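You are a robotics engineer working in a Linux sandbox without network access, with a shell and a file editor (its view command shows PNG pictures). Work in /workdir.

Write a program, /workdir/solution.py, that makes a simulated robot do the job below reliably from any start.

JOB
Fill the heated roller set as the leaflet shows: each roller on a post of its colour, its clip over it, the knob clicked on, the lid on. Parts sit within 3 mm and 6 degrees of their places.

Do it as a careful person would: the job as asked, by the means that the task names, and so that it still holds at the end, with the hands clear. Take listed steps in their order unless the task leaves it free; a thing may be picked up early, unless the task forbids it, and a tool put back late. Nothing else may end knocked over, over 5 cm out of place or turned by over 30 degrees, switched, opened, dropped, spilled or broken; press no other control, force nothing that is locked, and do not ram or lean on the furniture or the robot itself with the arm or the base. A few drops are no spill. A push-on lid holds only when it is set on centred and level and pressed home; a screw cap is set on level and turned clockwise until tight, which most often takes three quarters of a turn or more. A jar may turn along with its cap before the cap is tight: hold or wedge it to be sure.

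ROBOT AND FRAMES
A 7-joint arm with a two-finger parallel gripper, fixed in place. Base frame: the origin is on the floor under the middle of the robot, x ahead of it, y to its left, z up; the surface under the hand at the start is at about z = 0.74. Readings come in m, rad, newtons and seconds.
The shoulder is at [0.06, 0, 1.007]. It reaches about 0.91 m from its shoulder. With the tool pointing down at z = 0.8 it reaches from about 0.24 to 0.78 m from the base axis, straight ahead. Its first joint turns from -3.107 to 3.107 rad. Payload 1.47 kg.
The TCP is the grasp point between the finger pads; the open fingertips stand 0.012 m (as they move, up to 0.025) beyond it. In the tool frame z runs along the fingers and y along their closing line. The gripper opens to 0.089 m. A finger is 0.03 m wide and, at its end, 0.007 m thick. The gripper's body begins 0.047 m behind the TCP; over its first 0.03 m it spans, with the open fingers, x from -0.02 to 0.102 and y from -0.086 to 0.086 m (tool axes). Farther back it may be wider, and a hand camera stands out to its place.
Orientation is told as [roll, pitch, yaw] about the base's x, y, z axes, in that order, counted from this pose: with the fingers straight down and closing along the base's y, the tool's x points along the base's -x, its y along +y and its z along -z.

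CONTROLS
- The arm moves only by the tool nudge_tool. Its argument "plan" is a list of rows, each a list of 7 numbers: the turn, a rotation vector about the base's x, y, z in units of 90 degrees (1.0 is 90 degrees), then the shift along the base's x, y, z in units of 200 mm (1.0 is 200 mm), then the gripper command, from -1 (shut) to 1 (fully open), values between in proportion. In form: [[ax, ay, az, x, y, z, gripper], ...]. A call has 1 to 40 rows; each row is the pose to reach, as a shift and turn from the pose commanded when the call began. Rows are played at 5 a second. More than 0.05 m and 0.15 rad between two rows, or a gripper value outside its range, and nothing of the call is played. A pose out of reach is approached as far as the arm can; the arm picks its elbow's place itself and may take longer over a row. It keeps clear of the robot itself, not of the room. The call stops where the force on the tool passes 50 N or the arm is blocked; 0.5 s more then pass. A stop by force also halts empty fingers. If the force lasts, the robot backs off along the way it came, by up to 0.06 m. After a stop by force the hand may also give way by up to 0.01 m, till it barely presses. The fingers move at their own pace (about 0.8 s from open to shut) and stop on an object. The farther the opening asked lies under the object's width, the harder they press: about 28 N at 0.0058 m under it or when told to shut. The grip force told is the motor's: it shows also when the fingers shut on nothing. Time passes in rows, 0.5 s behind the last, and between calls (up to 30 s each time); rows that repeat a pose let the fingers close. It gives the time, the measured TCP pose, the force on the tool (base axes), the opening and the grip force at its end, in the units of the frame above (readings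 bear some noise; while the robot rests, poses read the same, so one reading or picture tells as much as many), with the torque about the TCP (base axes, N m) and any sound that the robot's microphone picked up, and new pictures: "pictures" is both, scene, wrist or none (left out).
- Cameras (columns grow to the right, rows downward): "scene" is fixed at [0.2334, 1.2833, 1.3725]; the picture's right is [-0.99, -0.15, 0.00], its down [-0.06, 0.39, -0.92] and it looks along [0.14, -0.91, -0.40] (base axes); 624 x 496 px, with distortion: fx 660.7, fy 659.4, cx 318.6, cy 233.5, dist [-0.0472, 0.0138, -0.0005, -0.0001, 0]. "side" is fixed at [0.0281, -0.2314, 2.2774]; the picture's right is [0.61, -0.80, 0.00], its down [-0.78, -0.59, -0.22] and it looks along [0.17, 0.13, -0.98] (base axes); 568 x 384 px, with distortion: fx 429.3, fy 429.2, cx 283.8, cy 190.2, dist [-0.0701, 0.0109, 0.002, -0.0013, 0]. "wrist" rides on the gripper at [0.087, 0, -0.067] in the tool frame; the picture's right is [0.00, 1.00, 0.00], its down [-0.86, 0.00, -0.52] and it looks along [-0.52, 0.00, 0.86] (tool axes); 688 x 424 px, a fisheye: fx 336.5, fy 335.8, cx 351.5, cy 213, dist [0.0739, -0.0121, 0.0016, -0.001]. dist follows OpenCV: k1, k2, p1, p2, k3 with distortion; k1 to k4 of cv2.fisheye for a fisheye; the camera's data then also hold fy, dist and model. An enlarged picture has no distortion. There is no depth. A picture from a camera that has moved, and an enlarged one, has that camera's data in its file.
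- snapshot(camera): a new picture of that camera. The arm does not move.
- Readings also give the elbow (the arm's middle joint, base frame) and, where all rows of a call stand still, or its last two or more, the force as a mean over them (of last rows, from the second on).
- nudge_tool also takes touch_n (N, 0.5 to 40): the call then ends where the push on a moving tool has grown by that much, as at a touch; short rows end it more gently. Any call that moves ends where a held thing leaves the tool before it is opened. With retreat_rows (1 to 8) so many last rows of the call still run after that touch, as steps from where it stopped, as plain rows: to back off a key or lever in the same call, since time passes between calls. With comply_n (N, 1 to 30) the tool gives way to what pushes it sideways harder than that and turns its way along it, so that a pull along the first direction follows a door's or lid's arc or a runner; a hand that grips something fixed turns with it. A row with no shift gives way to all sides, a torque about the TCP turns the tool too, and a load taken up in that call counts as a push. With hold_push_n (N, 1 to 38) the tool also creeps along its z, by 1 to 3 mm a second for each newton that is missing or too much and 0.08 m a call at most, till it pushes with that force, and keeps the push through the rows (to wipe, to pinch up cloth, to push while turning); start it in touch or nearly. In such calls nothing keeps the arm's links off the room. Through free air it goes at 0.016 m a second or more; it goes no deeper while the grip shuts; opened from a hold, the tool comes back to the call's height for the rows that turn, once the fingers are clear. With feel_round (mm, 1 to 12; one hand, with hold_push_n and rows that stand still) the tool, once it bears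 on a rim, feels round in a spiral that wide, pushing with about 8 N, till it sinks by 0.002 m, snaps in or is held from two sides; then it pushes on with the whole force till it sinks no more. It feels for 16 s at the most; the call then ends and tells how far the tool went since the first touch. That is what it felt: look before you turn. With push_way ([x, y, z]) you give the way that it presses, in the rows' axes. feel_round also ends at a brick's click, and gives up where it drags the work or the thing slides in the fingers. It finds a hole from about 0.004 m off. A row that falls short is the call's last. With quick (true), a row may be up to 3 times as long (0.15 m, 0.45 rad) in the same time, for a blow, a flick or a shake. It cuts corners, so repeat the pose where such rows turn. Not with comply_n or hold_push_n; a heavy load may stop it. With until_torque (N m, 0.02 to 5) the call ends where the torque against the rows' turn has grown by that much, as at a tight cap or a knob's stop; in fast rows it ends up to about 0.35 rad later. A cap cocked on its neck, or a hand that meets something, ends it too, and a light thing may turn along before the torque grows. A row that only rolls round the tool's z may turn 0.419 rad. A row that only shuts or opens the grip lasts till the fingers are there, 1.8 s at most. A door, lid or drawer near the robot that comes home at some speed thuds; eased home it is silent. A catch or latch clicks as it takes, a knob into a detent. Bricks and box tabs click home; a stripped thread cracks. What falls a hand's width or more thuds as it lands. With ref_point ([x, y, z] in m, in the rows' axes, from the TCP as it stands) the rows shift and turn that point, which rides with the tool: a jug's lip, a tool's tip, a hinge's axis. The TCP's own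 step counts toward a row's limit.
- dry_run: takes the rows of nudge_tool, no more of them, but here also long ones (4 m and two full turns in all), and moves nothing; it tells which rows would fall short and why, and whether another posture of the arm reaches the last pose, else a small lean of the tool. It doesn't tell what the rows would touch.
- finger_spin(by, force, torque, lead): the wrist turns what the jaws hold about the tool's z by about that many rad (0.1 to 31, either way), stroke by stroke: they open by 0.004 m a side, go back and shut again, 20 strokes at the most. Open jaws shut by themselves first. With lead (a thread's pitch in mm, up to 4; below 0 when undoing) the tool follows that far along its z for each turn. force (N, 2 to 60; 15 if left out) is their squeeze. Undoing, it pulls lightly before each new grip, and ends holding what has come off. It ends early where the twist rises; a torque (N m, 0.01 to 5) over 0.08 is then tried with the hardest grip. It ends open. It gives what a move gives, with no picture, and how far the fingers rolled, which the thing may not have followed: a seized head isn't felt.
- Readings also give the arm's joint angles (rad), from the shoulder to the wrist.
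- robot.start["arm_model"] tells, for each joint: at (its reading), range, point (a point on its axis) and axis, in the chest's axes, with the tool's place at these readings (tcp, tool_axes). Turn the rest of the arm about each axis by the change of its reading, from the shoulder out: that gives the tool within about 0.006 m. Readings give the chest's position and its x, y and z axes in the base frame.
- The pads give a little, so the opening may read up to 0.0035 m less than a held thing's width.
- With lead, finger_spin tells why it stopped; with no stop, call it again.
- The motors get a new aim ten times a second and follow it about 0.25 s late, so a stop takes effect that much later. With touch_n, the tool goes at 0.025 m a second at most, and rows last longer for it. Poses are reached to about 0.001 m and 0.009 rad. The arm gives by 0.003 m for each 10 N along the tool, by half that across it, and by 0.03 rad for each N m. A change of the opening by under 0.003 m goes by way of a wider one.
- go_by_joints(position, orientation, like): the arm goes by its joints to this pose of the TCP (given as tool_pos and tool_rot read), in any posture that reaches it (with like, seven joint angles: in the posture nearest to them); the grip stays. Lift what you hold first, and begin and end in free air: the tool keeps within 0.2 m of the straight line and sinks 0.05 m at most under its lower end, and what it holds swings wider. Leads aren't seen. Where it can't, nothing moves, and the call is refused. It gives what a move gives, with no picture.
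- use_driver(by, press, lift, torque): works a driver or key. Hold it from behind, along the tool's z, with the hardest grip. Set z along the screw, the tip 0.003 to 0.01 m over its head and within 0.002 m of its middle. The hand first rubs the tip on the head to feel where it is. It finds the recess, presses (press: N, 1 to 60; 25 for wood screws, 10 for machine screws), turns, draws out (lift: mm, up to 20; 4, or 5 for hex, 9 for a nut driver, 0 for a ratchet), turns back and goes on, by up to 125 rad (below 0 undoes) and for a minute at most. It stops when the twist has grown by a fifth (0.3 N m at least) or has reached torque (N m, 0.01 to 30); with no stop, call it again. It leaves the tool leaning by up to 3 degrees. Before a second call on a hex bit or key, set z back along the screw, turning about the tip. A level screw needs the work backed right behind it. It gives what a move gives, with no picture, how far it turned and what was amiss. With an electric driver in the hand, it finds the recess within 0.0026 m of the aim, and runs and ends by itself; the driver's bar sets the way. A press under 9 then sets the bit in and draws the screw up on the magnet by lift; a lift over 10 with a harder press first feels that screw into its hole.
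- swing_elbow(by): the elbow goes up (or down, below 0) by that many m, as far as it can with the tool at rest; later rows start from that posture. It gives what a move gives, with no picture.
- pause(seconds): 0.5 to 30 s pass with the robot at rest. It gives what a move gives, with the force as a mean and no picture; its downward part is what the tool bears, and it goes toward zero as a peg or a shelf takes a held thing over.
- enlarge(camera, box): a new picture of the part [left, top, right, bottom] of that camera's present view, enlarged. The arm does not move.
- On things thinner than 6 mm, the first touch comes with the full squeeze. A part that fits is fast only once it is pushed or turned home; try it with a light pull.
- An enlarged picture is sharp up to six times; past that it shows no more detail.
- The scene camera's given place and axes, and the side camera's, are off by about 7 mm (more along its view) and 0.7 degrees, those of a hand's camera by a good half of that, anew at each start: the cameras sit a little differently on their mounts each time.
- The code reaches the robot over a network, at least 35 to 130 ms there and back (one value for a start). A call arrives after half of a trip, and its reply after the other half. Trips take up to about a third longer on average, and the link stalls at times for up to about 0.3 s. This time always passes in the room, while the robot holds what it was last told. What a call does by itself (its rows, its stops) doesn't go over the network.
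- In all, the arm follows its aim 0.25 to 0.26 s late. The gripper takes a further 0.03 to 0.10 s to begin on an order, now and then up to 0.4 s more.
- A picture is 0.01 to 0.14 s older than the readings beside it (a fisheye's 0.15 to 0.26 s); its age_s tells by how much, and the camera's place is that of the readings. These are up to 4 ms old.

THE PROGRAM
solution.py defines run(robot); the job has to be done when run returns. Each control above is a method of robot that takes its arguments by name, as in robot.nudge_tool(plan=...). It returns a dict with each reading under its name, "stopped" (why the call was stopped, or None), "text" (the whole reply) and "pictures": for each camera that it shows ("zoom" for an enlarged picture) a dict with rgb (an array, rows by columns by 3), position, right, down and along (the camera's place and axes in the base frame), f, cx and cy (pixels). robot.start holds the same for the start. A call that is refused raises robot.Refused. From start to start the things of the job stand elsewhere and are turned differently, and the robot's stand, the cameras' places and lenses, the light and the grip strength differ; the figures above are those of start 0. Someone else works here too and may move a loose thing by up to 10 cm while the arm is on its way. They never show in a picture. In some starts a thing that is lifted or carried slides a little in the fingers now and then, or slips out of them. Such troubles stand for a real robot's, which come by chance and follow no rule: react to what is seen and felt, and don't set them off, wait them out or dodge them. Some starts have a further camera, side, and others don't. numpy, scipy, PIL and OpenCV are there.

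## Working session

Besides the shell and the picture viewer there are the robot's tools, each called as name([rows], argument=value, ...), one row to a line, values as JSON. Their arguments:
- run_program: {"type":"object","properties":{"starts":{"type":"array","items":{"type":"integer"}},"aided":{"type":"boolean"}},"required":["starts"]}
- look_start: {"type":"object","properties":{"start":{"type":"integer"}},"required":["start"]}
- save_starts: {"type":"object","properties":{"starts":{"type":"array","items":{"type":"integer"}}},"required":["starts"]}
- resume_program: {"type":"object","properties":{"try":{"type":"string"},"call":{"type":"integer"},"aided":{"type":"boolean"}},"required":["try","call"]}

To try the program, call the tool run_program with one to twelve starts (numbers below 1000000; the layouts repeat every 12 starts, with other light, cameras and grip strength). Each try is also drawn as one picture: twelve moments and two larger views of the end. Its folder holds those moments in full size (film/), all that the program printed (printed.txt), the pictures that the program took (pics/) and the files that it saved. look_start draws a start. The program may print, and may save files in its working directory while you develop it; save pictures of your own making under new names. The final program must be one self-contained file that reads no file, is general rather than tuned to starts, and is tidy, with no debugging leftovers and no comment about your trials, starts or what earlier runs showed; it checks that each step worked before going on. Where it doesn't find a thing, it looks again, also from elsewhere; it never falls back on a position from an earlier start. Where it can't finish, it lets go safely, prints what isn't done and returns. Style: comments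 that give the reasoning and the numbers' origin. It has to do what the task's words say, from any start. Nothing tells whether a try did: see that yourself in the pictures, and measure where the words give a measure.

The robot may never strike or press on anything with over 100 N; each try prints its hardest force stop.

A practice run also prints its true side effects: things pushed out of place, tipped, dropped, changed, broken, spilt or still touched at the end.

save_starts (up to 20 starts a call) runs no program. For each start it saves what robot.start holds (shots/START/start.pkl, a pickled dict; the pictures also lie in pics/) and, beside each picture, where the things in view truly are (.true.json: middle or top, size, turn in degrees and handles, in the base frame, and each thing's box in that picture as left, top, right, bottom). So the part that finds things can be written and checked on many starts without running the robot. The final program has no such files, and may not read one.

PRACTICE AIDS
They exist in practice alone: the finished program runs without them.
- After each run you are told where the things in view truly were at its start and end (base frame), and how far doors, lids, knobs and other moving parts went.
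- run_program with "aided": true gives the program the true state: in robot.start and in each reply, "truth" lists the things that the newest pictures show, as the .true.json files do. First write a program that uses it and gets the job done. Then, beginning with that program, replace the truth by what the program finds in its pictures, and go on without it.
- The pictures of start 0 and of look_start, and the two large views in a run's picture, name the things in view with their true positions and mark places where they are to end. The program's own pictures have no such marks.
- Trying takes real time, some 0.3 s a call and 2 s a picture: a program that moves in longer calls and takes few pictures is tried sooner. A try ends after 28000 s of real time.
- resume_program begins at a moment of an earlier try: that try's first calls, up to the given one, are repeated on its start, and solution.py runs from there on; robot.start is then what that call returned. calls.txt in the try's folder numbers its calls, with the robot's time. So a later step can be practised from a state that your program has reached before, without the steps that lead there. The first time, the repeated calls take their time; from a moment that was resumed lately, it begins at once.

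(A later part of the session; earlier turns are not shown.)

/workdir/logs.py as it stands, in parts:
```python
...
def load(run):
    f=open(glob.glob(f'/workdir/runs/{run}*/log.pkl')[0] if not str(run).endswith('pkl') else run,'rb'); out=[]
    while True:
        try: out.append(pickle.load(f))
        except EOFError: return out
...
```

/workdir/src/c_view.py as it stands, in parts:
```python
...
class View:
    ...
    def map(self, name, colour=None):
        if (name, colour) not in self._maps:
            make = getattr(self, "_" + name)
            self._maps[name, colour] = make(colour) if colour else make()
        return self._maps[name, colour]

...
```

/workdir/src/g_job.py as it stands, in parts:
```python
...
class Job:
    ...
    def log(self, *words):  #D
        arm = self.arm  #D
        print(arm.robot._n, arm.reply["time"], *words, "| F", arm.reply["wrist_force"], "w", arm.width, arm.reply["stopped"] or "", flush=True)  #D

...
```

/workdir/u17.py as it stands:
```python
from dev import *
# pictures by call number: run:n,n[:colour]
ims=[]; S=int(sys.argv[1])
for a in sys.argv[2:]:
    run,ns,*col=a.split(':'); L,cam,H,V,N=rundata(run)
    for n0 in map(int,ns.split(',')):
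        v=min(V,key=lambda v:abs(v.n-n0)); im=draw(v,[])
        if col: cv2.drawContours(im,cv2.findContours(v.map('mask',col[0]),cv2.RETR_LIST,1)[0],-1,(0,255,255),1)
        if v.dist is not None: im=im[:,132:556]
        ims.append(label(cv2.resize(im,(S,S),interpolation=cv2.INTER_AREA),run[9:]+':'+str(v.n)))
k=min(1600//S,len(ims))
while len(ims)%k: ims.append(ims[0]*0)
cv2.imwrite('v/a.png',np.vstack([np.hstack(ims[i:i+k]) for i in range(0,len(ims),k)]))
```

View /workdir/v/a.png

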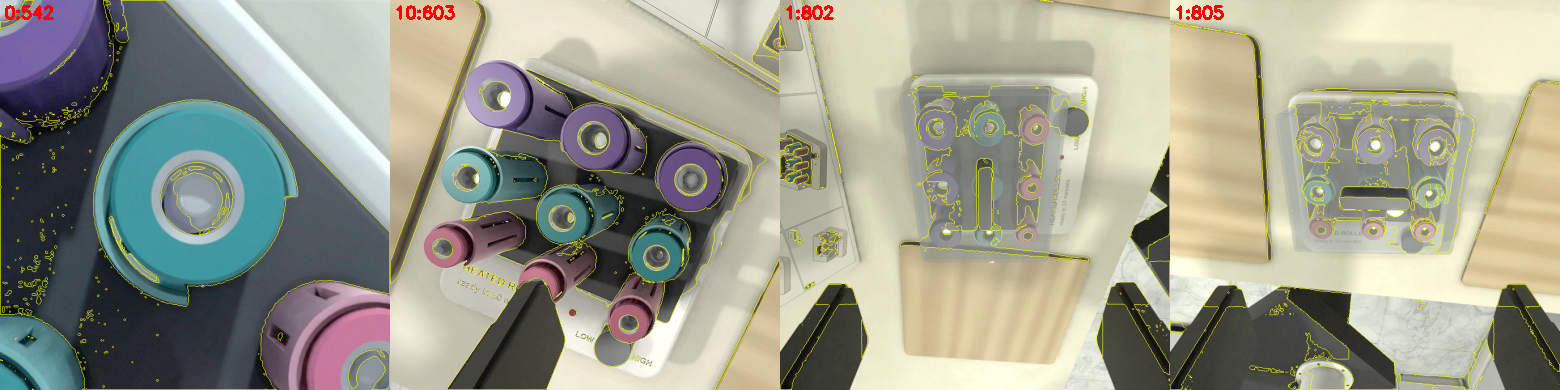

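```bash
cd /workdir && export OMP_NUM_THREADS=1 OPENBLAS_NUM_THREADS=1; cat > calls.py <<'E'
import sys,logs
for a in sys.argv[1:]:
    run,ns=a.split(':'); L=logs.load(f'/workdir/runs/{run}/log.pkl'); want=set()
    for x in ns.split(','):
        x=list(map(int,x.split('-'))); want|=set(range(x[0],x[-1]+1))
    for n,name,kw,r,dt in L:
        if n in want and name!='note': print(n,name[:6],*[r[k] for k in ('refused','time','tool_pos','tool_rot','wrist_force','mean force','grip_width','finger_force','the tool went since the first touch','heard') if k in r],(r.get('stopped') or '')[8:50])
E
python calls.py 013_start2:524-527,533-536,586-588 013_start10:586-588 013_start1:624-625 013_start6:563-564; python u17.py 310 013_start2:523,532,540,546,553
```

```text
524 nudge_ 842.6 [0.4114, -0.1041, 0.818] [0.0, 0.0, 3.124] [0.7, 1.4, -0.9] 0.0302 27.8 in row 4: the force on the tool changed by
525 nudge_ 846.8 [0.4126, -0.1029, 0.8049] [0.0, 0.0, 3.124] [0.8, -0.5, 0.1] [-1.63, 1.61, 10.55] 0.0302 27.9 [0.0004, 0.0008, -0.0126] in row 6: it sank and bears again, or is h
526 nudge_ 857.0 [0.4111, -0.1018, 0.8057] [-0.002, -0.001, 3.119] [-0.1, 0.1, 3.6] [-0.77, -0.44, 9.77] 0.0302 28.1 [-0.0013, 0.0012, 0.0008] in row 6: it sank and bears again, or is h
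527 nudge_ 859.5 [0.4109, -0.1013, 0.8122] [-0.002, -0.001, 3.119] [0.1, 0.2, 0.7] 0.0302 27.9 
533 nudge_ 868.6 [0.4112, -0.1036, 0.8133] [-0.002, -0.001, 3.119] [-0.3, 0.3, 0.7] 0.0302 28.1 in row 4: the force on the tool changed by
534 nudge_ 875.0 [0.4104, -0.1019, 0.8051] [0.0, 0.0, 3.122] [-0.9, 1.4, 4.8] [-0.79, 2.85, 8.06] 0.0302 28.0 [-0.0007, 0.0019, -0.008] in row 6: it sank and bears again, or is h
535 nudge_ 884.6 [0.4075, -0.1014, 0.805] [0.0, -0.002, 3.129] [-0.5, 0.2, 0.1] [-1.98, 0.54, 9.51] 0.0302 27.6 [-0.0035, 0.0008, 0.0002] in row 6: it sank and bears again, or is h
536 nudge_ 887.1 [0.4082, -0.1019, 0.8126] [0.0, 0.0, 3.129] [0.7, -0.3, -0.1] 0.0302 27.7 
586 nudge_ 976.5 [0.4049, -0.1009, 0.8214] [0.005, 0.0, 3.1] [-0.2, -0.1, 0.9] 0.0302 28.0 in row 4: the force on the tool changed by
587 nudge_ 980.6 [0.4086, -0.1012, 0.8051] [0.0, 0.0, 3.112] [-0.1, 0.2, 0.7] [-0.73, 0.25, 12.76] 0.0293 27.8 [0.0035, -0.0003, -0.0161] in row 6: it sank and bears again, or is h
588 nudge_ 986.8 [0.4086, -0.1011, 0.805] [-0.002, 0.0, 3.112] [-0.8, 1.3, 3.2] [-1.79, 0.34, 10.32] 0.0293 28.3 [-0.0002, 0.0002, 0.0] snap in row 6: it sank and bears again, or is h
586 nudge_ 888.0 [0.4104, -0.1566, 0.8188] [0.002, 0.0, -2.719] [-0.7, 0.4, -0.5] 0.0301 28.2 in row 4: the force on the tool changed by
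587 nudge_ 892.1 [0.4097, -0.1555, 0.8051] [0.0, -0.002, -2.712] [-0.5, 0.8, 2.3] [-1.93, 1.16, 12.9] 0.0296 27.6 [-0.0007, 0.001, -0.0135] in row 6: it sank and bears again, or is h
588 nudge_ 900.3 [0.4093, -0.1559, 0.8053] [0.0, -0.003, -2.712] [0.2, 0.0, 0.6] [-1.46, 1.35, 9.56] 0.0296 27.9 [-0.0009, -0.0001, 0.0003] snap in row 6: it sank and bears again, or is h
624 nudge_ 1014.3 [0.4261, 0.2079, 0.8175] [0.0, 0.003, -1.459] [-0.1, -0.2, 0.3] 0.03 28.0 in row 4: the force on the tool changed by
625 nudge_ 1017.8 [0.4252, 0.2083, 0.8098] [0.002, 0.003, -1.461] [-0.8, 0.8, 1.2] [-2.96, -0.04, 8.62] 0.03 28.0 [-0.0011, 0.0005, -0.0075] snap in row 6: it sank and bears again, or is h
563 nudge_ 889.0 [0.5122, 0.2991, 0.8194] [-0.002, 0.0, -2.374] [0.1, 0.7, -0.5] 0.03 27.5 in row 4: the force on the tool changed by
564 nudge_ 892.9 [0.511, 0.2991, 0.8115] [-0.001, 0.005, -2.368] [-0.8, -0.4, 1.1] [-3.15, -1.43, 8.19] 0.0296 27.7 [-0.0015, -0.0003, -0.007] snap in row 6: it sank and bears again, or is h
```

View /workdir/v/a.png

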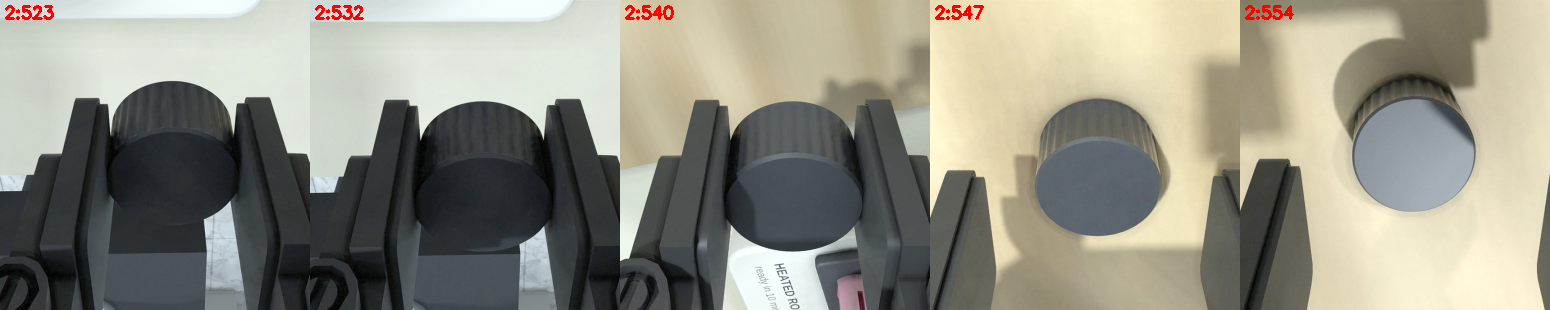

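```bash
cd /workdir && wc -l src/*.py && cat src/a_base.py src/b_shape.py
```

```text
   142 src/a_base.py
   307 src/b_shape.py
   475 src/c_view.py
   226 src/d_world.py
   269 src/e_plan.py
   116 src/f_arm.py
   440 src/g_job.py
    20 src/rec.py
    36 src/x1.py
    30 src/x2.py
    24 src/x3.py
  2085 total
import collections
import functools
import itertools

import cv2
import numpy as np
from scipy import ndimage
from scipy.spatial import cKDTree
from scipy.spatial.transform import Rotation

UP = np.array([0.0, 0.0, 1.0])
TOOL_ZERO = np.diag([-1.0, 1.0, -1.0])  # the tool's axes where tool_rot reads zero


# ---------------------------------------------------------------- geometry

def unit(v):
    v = np.asarray(v, float)
    return v / np.maximum(np.linalg.norm(v, axis=-1, keepdims=True), 1e-12)


def turn(rotvec):
    return cv2.Rodrigues(np.asarray(rotvec, float))[0]


def rotvec_of(matrix):
    return Rotation.from_matrix(matrix).as_rotvec()


def heading(angle):
    return np.stack([np.cos(angle), np.sin(angle), np.zeros_like(angle, float)], -1)


def angle_between(a, b):
    return float(np.arccos(np.clip(unit(a) @ unit(b), -1, 1)))


def wrap(angle):
    return (angle + np.pi) % (2 * np.pi) - np.pi


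def axes_from(z, y):
    """A rotation matrix with this z axis and a y axis as near to y as can be."""
    z = unit(z)
    x = np.cross(y, z)
    if np.linalg.norm(x) < 1e-6:
        x = np.cross(np.roll(z, 1) + [0.3, 0.1, 0.2], z)
    x = unit(x)
    return np.column_stack([x, np.cross(z, x), z])


def lattice(low, high, step):
    return np.stack(np.meshgrid(*[np.arange(a, b + 1e-6, step) for a, b in zip(low, high)], indexing="ij"), -1)


def yaw_of(pose):
    return float(np.arctan2(pose.R[1, 0], pose.R[0, 0]))


class Pose:
    """A rigid placement: axes R (as columns) and origin p."""

    def __init__(self, R=np.eye(3), p=(0, 0, 0)):
        self.R, self.p = np.array(R, float), np.array(p, float)

    def __matmul__(self, other):
        return Pose(self.R @ other.R, self.R @ other.p + self.p)

    def inverse(self):
        return Pose(self.R.T, -self.R.T @ self.p)

    def out(self, points):
        return np.asarray(points, float) @ self.R.T + self.p

    def into(self, points):
        return (np.asarray(points, float) - self.p) @ self.R

    def shifted(self, by):
        return Pose(self.R, self.p + by)

    def nudged(self, step):
        """Shifted by step[:3] and turned by step[3:], both in its own axes."""
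        return self @ Pose(turn(step[3:]), step[:3])


def near(a, b, distance, angle):
    return np.linalg.norm(a.p - b.p) < distance and np.linalg.norm(rotvec_of(a.R @ b.R.T)) < angle


def tool_axes(yaw, lean=0.0):
    """Fingers down, turned by yaw; a positive lean brings the camera's view toward the vertical."""
    return Rotation.from_euler("xyz", [0, lean, yaw]).as_matrix() @ TOOL_ZERO


# ---------------------------------------------------------------- kinematics

class Kinematics:
    """The arm's joint model, used to tell beforehand what it can reach and in which posture."""

    def __init__(self, start):
        model = start["arm_model"]
        self.chest = Pose(np.array(start["chest axes"]).T, start["chest position"])
        self.at = np.array(model["at"])
        self.low, self.high = np.array(model["range"]).T
        self.low[3] = 0.55  # the elbow is straight at 0.4, where the arm can't be steered well
        self.points, self.axes = np.array(model["point"]), unit(model["axis"])
        self.tool = Pose(np.array(model["tool_axes"]).T, model["tcp"])
        self.shoulder = self.chest.out(self.points[0])

    def forward(self, joints):
        """The tool's pose, and a point on each joint's axis with that axis."""
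        R, p = self.chest.R, self.chest.p
        points, axes = np.empty((7, 3)), np.empty((7, 3))
        for i in range(7):
            points[i], axes[i] = R @ self.points[i] + p, R @ self.axes[i]
            R = R @ turn(self.axes[i] * (joints[i] - self.at[i]))
            p = points[i] - R @ self.points[i]
        return Pose(R, p) @ self.tool, points, axes

    def bearing(self, point):
        return np.arctan2(point[1] - self.shoulder[1], point[0] - self.shoulder[0])

    def solve(self, pose, seed=None):
        """Joint angles for a tool pose with the elbow straight up (third joint at zero), or None.
        They keep off the joints' stops, since the arm picks a slightly different posture itself."""
        if np.linalg.norm(pose.out([0, 0, -0.247]) - self.shoulder) > 0.72:  # the links' sum, to the wrist
            return None
        if seed is None:
            bearing = self.bearing(pose.p - 0.2 * pose.R[:, 2])
            yaw = np.arctan2(pose.R[0, 1], -pose.R[1, 1])
            seed = [bearing, 0.1, 0, 1.6, 0, 1.4, wrap(bearing - yaw)]
        joints, free = np.array(seed, float), [0, 1, 3, 4, 5, 6]
        for _ in range(30):
            tool, points, axes = self.forward(joints)
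            error = np.r_[pose.p - tool.p, 0.3 * rotvec_of(pose.R @ tool.R.T)]
            if np.linalg.norm(error) < 3e-4:
                joints[6] = wrap(joints[6])
                return joints if np.all((joints > self.low + 0.15) & (joints < self.high - 0.15)) else None
            J = np.vstack([np.cross(axes, tool.p - points).T, 0.3 * axes.T])[:, free]
            step = J.T @ np.linalg.solve(J @ J.T + 1e-4 * np.eye(6), error)
            joints[free] += step * min(1.0, 0.5 / np.abs(step).max())
        return None


# ---------------------------------------------------------------- shapes

class Edges:
    """A shape's edges. Each run is points along one, the normals of its two faces, and its bevel."""

    def __init__(self, runs):
        self.points, self.face_a, self.face_b = (
            np.concatenate([np.broadcast_to(run[i], run[0].shape) for run in runs]) for i in range(3))
        self.bevel = np.concatenate([np.full(len(run[0]), run[3]) for run in runs])

    def outline(self, eye):
        """Those points where one face is seen and the other is not, with the outward normal of the
        line of sight there and the edge's direction. A bevelled edge lies a little farther in."""
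        sight = self.points - eye
        a, b = (self.face_a * sight).sum(1), (self.face_b * sight).sum(1)
        normal = unit(np.abs(b)[:, None] * self.face_a + np.abs(a)[:, None] * self.face_b)
        inset = self.bevel * np.minimum(np.abs(a), np.abs(b)) / np.hypot(a, b)
        keep = a * b < 0
        return (self.points - inset[:, None] * normal)[keep], normal[keep], np.cross(self.face_a, self.face_b)[keep]


class Shape:
    """A solid centred on its origin. It tells which lines of sight meet it, its outline as seen from
    a point, and how far points are from it; `cloud` holds points on its surface."""

    def fine_outline(self, eye):
        """The outline with the small features that only an enlarged picture shows."""
        return self.outline(eye)


def joined(*outlines):
    return tuple(np.concatenate([np.broadcast_to(o[i], o[0].shape) for o in outlines]) for i in range(3))


class Cylinder(Shape):
    """Its axis is z. Its side is left out for the angle `gap` to either side of -y."""

    def __init__(self, radius, length, bevel=0.0, gap=0.0):
        self.radius, self.length, self.gap = radius, length, gap
        self.half = np.array([radius, radius, length / 2])
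        self.arc = heading(np.linspace(gap, 2 * np.pi - gap, 49)[:-1] + (np.pi - gap) / 48 - np.pi / 2)
        self.levels = np.linspace(-0.46, 0.46, max(int(length / 0.0025), 2))[:, None] * length * UP
        self.rims = [(self.arc * radius + end * length / 2, self.arc, end, bevel) for end in (UP, -UP)]
        self.edges = Edges(self.rims)
        ring = heading(np.linspace(gap, 2 * np.pi - gap, 21) - np.pi / 2) * radius
        heights = np.linspace(-0.5, 0.5, int(length / 0.007) + 2)[:, None, None] * length * UP
        self.cloud = (ring + heights).reshape(-1, 3)

    def crossings(self, eye, rays, *radii):
        """For each radius, where along the rays they enter and leave a cylinder that wide."""
        ex, ey, ez = eye[..., 0], eye[..., 1], eye[..., 2]
        dx, dy, dz = rays[..., 0], rays[..., 1], rays[..., 2] + 1e-9
        flat = dx * dx + dy * dy + 1e-10
        nearest, miss = -(ex * dx + ey * dy) / flat, (ex * dy - ey * dx) ** 2 / flat
        middle, span = -ez / dz, self.length / 2 / np.abs(dz)
        for radius in radii:
            chord = np.sqrt(np.maximum(radius ** 2 - miss, 0) / flat)
            yield [np.clip(t, middle - span, middle + span) for t in (nearest - chord, nearest + chord)]

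    def hits(self, eye, rays):
        (enter, leave), = self.crossings(eye, rays, self.radius)
        return enter < leave

    def outline(self, eye):
        pieces = [self.edges.outline(eye)]
        away = np.hypot(eye[0], eye[1])
        for side in (1, -1) if away > self.radius else ():
            out = heading(np.arctan2(eye[1], eye[0]) + side * np.arccos(self.radius / away))
            pieces.append((out * self.side_radius(self.levels[:, 2:]) + self.levels, out, UP))
        return joined(*pieces)

    def side_radius(self, z):
        return self.radius

    def distance(self, points):
        return box_distance(np.stack([np.hypot(points[..., 0], points[..., 1]), points[..., 2]], -1), self.half[1:])


class Spool(Cylinder):
    """A roller. Between its two 4 mm rims the ribbed body is 0.8 mm slimmer all round; the mouth of
    its steel bore is 1 mm wider than half the roller."""

    def side_radius(self, z):
        return self.radius - 0.0008 * (np.abs(z) < self.length / 2 - 0.004)

    def fine_outline(self, eye):
        mouth = self.arc * (self.radius / 2 + 0.0005) + np.sign(eye[2]) * self.half * UP
        facing = abs(eye[2]) - self.half[2] > 0.25 * np.linalg.norm(eye)
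        return joined(self.outline(eye), *[(mouth, -self.arc, np.cross(UP, self.arc))] * bool(facing))


class Shell(Cylinder):
    """A clip: a 2 mm wall, open over 100 degrees toward -y, with four slots of 3 by 33.6 mm."""

    SLOTS = heading(np.radians([15, 65, 115, 165]))
    SLOT_HALF = (0.0015, 0.0168)

    def __init__(self, inner, length):
        super().__init__(inner + 0.002, length, gap=np.radians(50))
        self.inner = inner
        walls = ((self.radius, 1), (inner, -1))
        runs = self.rims + [(self.arc * inner + end * length / 2, -self.arc, end, 0.001) for end in (UP, -UP)]
        for side, (radius, face) in itertools.product((1, -1), walls):
            out = heading(side * self.gap - np.pi / 2)
            runs.append((out * radius + self.levels, face * out, side * np.cross(out, UP), 0.0))
        self.edges = Edges(runs)
        runs, (wide, long) = [], self.SLOT_HALF
        for out, side, (radius, face) in itertools.product(self.SLOTS, (1, -1), walls):
            aside = side * np.cross(UP, out)
            runs += [(out * radius + wide * aside + 0.58 * self.levels[::3], face * out, -aside, 0.0),
                     (out * radius + side * long * UP + np.outer([-0.4, 0, 0.4], wide * aside), face * out, -side * UP, 0.0)]
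        self.slot_edges = Edges(runs)

    def in_gap(self, x, y):
        return np.abs(x) <= -y * float(np.tan(self.gap))

    def hits(self, eye, rays):
        """The slots count as solid here."""
        def solid(t):
            return ~self.in_gap(eye[..., 0] + t * rays[..., 0], eye[..., 1] + t * rays[..., 1])

        (enter, leave), (near_end, far_start) = self.crossings(eye, rays, self.radius, self.inner)
        return (((enter < near_end) & (solid(enter) | solid(near_end)))
                | ((far_start < leave) & (solid(far_start) | solid(leave))))

    def outline(self, eye):
        points, normal, along = super().outline(eye)
        keep = ~self.hits(eye, points + 0.001 * normal - eye)
        return points[keep], normal[keep], along[keep]

    def fine_outline(self, eye):
        points, normal, along = self.slot_edges.outline(eye)
        through = points + 0.001 * normal
        path = through + np.arange(-0.06, 0.06, 0.0005)[:, None, None] * unit(through - eye)
        x, y, z = np.moveaxis(path, 2, 0)
        radius = np.hypot(x, y)
        in_slot = (radius ** 2 - (path @ self.SLOTS.T).max(2) ** 2 < self.SLOT_HALF[0] ** 2) & (np.abs(z) < self.SLOT_HALF[1])
        in_wall = (radius > self.inner) & (radius < self.radius) & (np.abs(z) < self.half[2])
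        keep = ~(in_wall & ~in_slot & ~self.in_gap(x, y)).any(0)
        return joined(self.outline(eye), (points[keep], normal[keep], along[keep]))


class Block(Shape):
    """A box with rounded upright corners."""

    def __init__(self, size, corner=0.0, bevel=0.0, spacing=0.005):
        self.half = half = np.array(size) / 2
        self.length = size[2]
        axes, edges, faces = np.eye(3), [], []
        for i in range(3):
            j, k = (i + 1) % 3, (i + 2) % 3
            extent = half[i] - (bevel if i == 2 else corner)
            line = np.linspace(-extent, extent, int(extent / 0.0015) + 2)[:, None] * axes[i]
            for a in (axes[j], -axes[j]):
                for b in (axes[k], -axes[k]):
                    edges.append((line + (a + b) * half, a, b, 0.586 * corner if i == 2 else bevel))
            ticks = [np.linspace(-h, h, 2 if n == i else int(2 * h / spacing) + 2) for n, h in enumerate(half)]
            faces.append(np.stack(np.meshgrid(*ticks), -1).reshape(-1, 3))
        self.edges, self.cloud = Edges(edges), np.concatenate(faces)
        core = np.clip(self.cloud[:, :2], corner - half[:2], half[:2] - corner)
        beyond = self.cloud[:, :2] - core
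        self.cloud[:, :2] = core + unit(beyond) * np.minimum(np.linalg.norm(beyond, axis=1), corner)[:, None]

    def hits(self, eye, rays):
        rays = rays + 1e-9
        middle, span = -eye / rays, self.half.astype(rays.dtype) / np.abs(rays)
        return (middle - span).max(-1) < (middle + span).min(-1)

    def outline(self, eye):
        return self.edges.outline(eye)

    def distance(self, points):
        return box_distance(points, self.half)


class Hood(Block):
    """A clear box, open below. Through its top shows the lower edge of the walls that face away."""

    def __init__(self, size, wall):
        super().__init__(size, corner=2 * wall, bevel=wall / 2)
        inside = Block(np.array(size) - [2 * wall, 2 * wall, 0], corner=4 * wall).edges
        low = (inside.face_a + inside.face_b)[:, 2] < 0
        self.rim, self.outward = inside.points[low], (inside.face_a + inside.face_b + UP)[low]

    def outline(self, eye):
        away = ((self.rim - eye) * self.outward).sum(1) > 0.02
        rim = self.rim[away], -self.outward[away], np.cross(UP, self.outward[away])
        return joined(super().outline(eye), rim)


def box_distance(points, half):
    d = np.abs(points) - half
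    return np.linalg.norm(np.maximum(d, 0), axis=-1) + np.minimum(d.max(-1), 0)


class Thing:
    """A shape of some colour at some place."""

    def __init__(self, kind, colour, shape, pose):
        self.kind, self.colour, self.shape, self.pose = kind, colour, shape, pose
        self.match = 0.0
        self.relief = None

    def __str__(self):
        return self.kind if self.colour == "dark" else f"{self.colour} {self.kind}"

    def at(self, pose):
        return Thing(self.kind, self.colour, self.shape, pose)

    def found_at(self, pose):
        """The same, but a round thing keeps its spin, which no picture can tell."""
        return self.at(Pose(axes_from(pose.R[:, 2], self.pose.R[:, 1]), pose.p) if self.kind in ("roller", "knob") else pose)

    def hits(self, eye, rays):
        return self.shape.hits(self.pose.into(eye), rays @ self.pose.R)

    def distance(self, points):
        return self.shape.distance(self.pose.into(points))

    def cloud(self):
        return self.pose.out(self.shape.cloud)

    def whole(self):
        """The lid is known by its handle; its clear box hangs under that."""
        return [self, LID_BOX.at(self.pose @ LID_BOX.pose)] if self.kind == "lid" else [self]

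    def like(self, other):
        return self.shape is other.shape

    def tilt(self):
        return angle_between(self.pose.R[:, 2], UP)


# The set's measures (m), taken from calibrated close-ups and from the gripper's opening on the parts.
TABLE = 0.74
BOARD = 0.008  # the thickness of the boards that some parts stand on
COLOURS = ("purple", "teal", "pink")  # large, medium, small: the leaflet's order
ROLLER_RADIUS = dict(purple=0.018, teal=0.015, pink=0.012)
SHAPES = {("knob", "dark"): Cylinder(0.015, 0.0175, bevel=0.0006),
          ("lid", "dark"): Block((0.07, 0.015, 0.025), corner=0.005, bevel=0.0006)}  # known by its handle
for _colour, _radius in ROLLER_RADIUS.items():
    SHAPES["roller", _colour] = Spool(_radius, 0.062, bevel=0.0008)
    SHAPES["clip", _colour] = Shell(_radius + 0.0008, 0.056)
LID_BOX = Thing("lid box", "clear", Hood((0.184, 0.150, 0.078), 0.002), Pose(p=(0, 0, -0.052)))
LEAFLET = Block((0.44, 0.315, 0.01), spacing=0.02)  # an A3 card, and 0.01 to each side for doubt

# The heater's frame: origin at the foot of the middle post, x along the rows, y away from the panel.
DECK_HEIGHT = 0.048
ROW_Y = dict(purple=0.051, teal=0.0, pink=-0.045)
COLUMN_X = (-0.06, 0.0, 0.06)
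POST_RADIUS = dict(purple=0.008, teal=0.006, pink=0.0045)
POST_LENGTH = 0.054
PANEL_Z = -0.008
SHAFT = Thing("shaft", "steel", Cylinder(0.003, 0.01), Pose(p=(0.055, -0.097, PANEL_Z + 0.005)))
DECK = Thing("deck", "slate", Block((0.177, 0.143, -PANEL_Z), 0.004, 0.0006), Pose(p=(0, 0.0062, PANEL_Z / 2)))
BODY = Thing("body", "white", Block((0.204, 0.214, 0.04), 0.018), Pose(p=(0, -0.017, PANEL_Z - 0.02)))
POSTS, DISCS, SEATS = [], [], []  # SEATS: each part as it is to sit, in the leaflet's order
for _colour in COLOURS:
    for _kind in ("roller", "clip"):
        _shape = SHAPES[_kind, _colour]
        SEATS += [Thing(_kind, _colour, _shape, Pose(p=(x, ROW_Y[_colour], _shape.half[2]))) for x in COLUMN_X]
    for _x in COLUMN_X:
        POSTS.append(Thing("post", "steel", Cylinder(POST_RADIUS[_colour], POST_LENGTH),
                           Pose(p=(_x, ROW_Y[_colour], POST_LENGTH / 2))))
        DISCS.append(Thing("disc", _colour, Cylinder(ROLLER_RADIUS[_colour] - 0.002, 0.0002),
                           Pose(p=(_x, ROW_Y[_colour], 0.0002))))
SEATS.append(Thing("knob", "dark", SHAPES["knob", "dark"],
                   Pose(p=(*SHAFT.pose.p[:2], PANEL_Z + SHAPES["knob", "dark"].half[2]))))
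SEATS.append(Thing("lid", "dark", SHAPES["lid", "dark"],
                   Pose(p=(*DECK.pose.p[:2], PANEL_Z + LID_BOX.shape.half[2] - LID_BOX.pose.p[2]))))


OPEN = 0.089
FINGER_BOXES = 10  # so many of the hand's boxes, the first ones, are its fingers


def hand_boxes(opening):
    """Centres and half sizes of boxes round the hand (tool frame), read off side views of it. The
    fingers swing on links, so they stand farther out the more they are shut."""
    tip, y = fingertip(opening), opening / 2
    elbow_y = np.interp(opening, [0.011, 0.049, 0.089], [0.058, 0.074, 0.087])
    elbow_z = np.interp(opening, [0.011, 0.049, 0.089], [-0.040, -0.046, -0.060])
    middle_y = (y + 0.017 + elbow_y) / 2
    sided = [(-0.016, 0.016, y, y + 0.007, tip - 0.040, tip),  # pad
             (-0.008, 0.008, y, y + 0.014, tip - 0.040, tip - 0.007),  # its backing
             (-0.015, 0.015, y, y + 0.018, tip - 0.075, tip - 0.039),  # knuckle
             (-0.008, 0.008, y, middle_y, -0.09, tip - 0.048),  # links
             (-0.008, 0.008, y, elbow_y, -0.09, elbow_z + 0.006)]
    spans = sided + [(a, b, -d, -c, e, f) for a, b, c, d, e, f in sided]
    spans += [(-0.028, 0.028, -0.053, 0.053, -0.085, -0.047),  # body
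              (-0.038, 0.038, -0.053, 0.053, -0.150, -0.085),
              (-0.057, -0.03, -0.015, 0.015, -0.123, -0.080),  # box on its back
              (0.075, 0.113, -0.016, 0.016, -0.102, -0.064),  # camera
              (0.03, 0.085, -0.008, 0.008, -0.135, -0.090),  # its stalk
              (-0.046, 0.046, -0.055, 0.055, -0.290, -0.150)]  # wrist
    spans = np.array(spans).reshape(-1, 3, 2)
    return spans.mean(2), np.diff(spans, axis=2)[..., 0] / 2


def fingertip(opening):
    return float(np.interp(opening, [0.0, 0.025, 0.037, 0.049, 0.07, 0.089],
                           [0.0235, 0.025, 0.0246, 0.0235, 0.019, 0.012]))


CORNERS = np.array([[x, y, z] for x in (-1, 1) for y in (-1, 1) for z in (-1, 1)], float)
```

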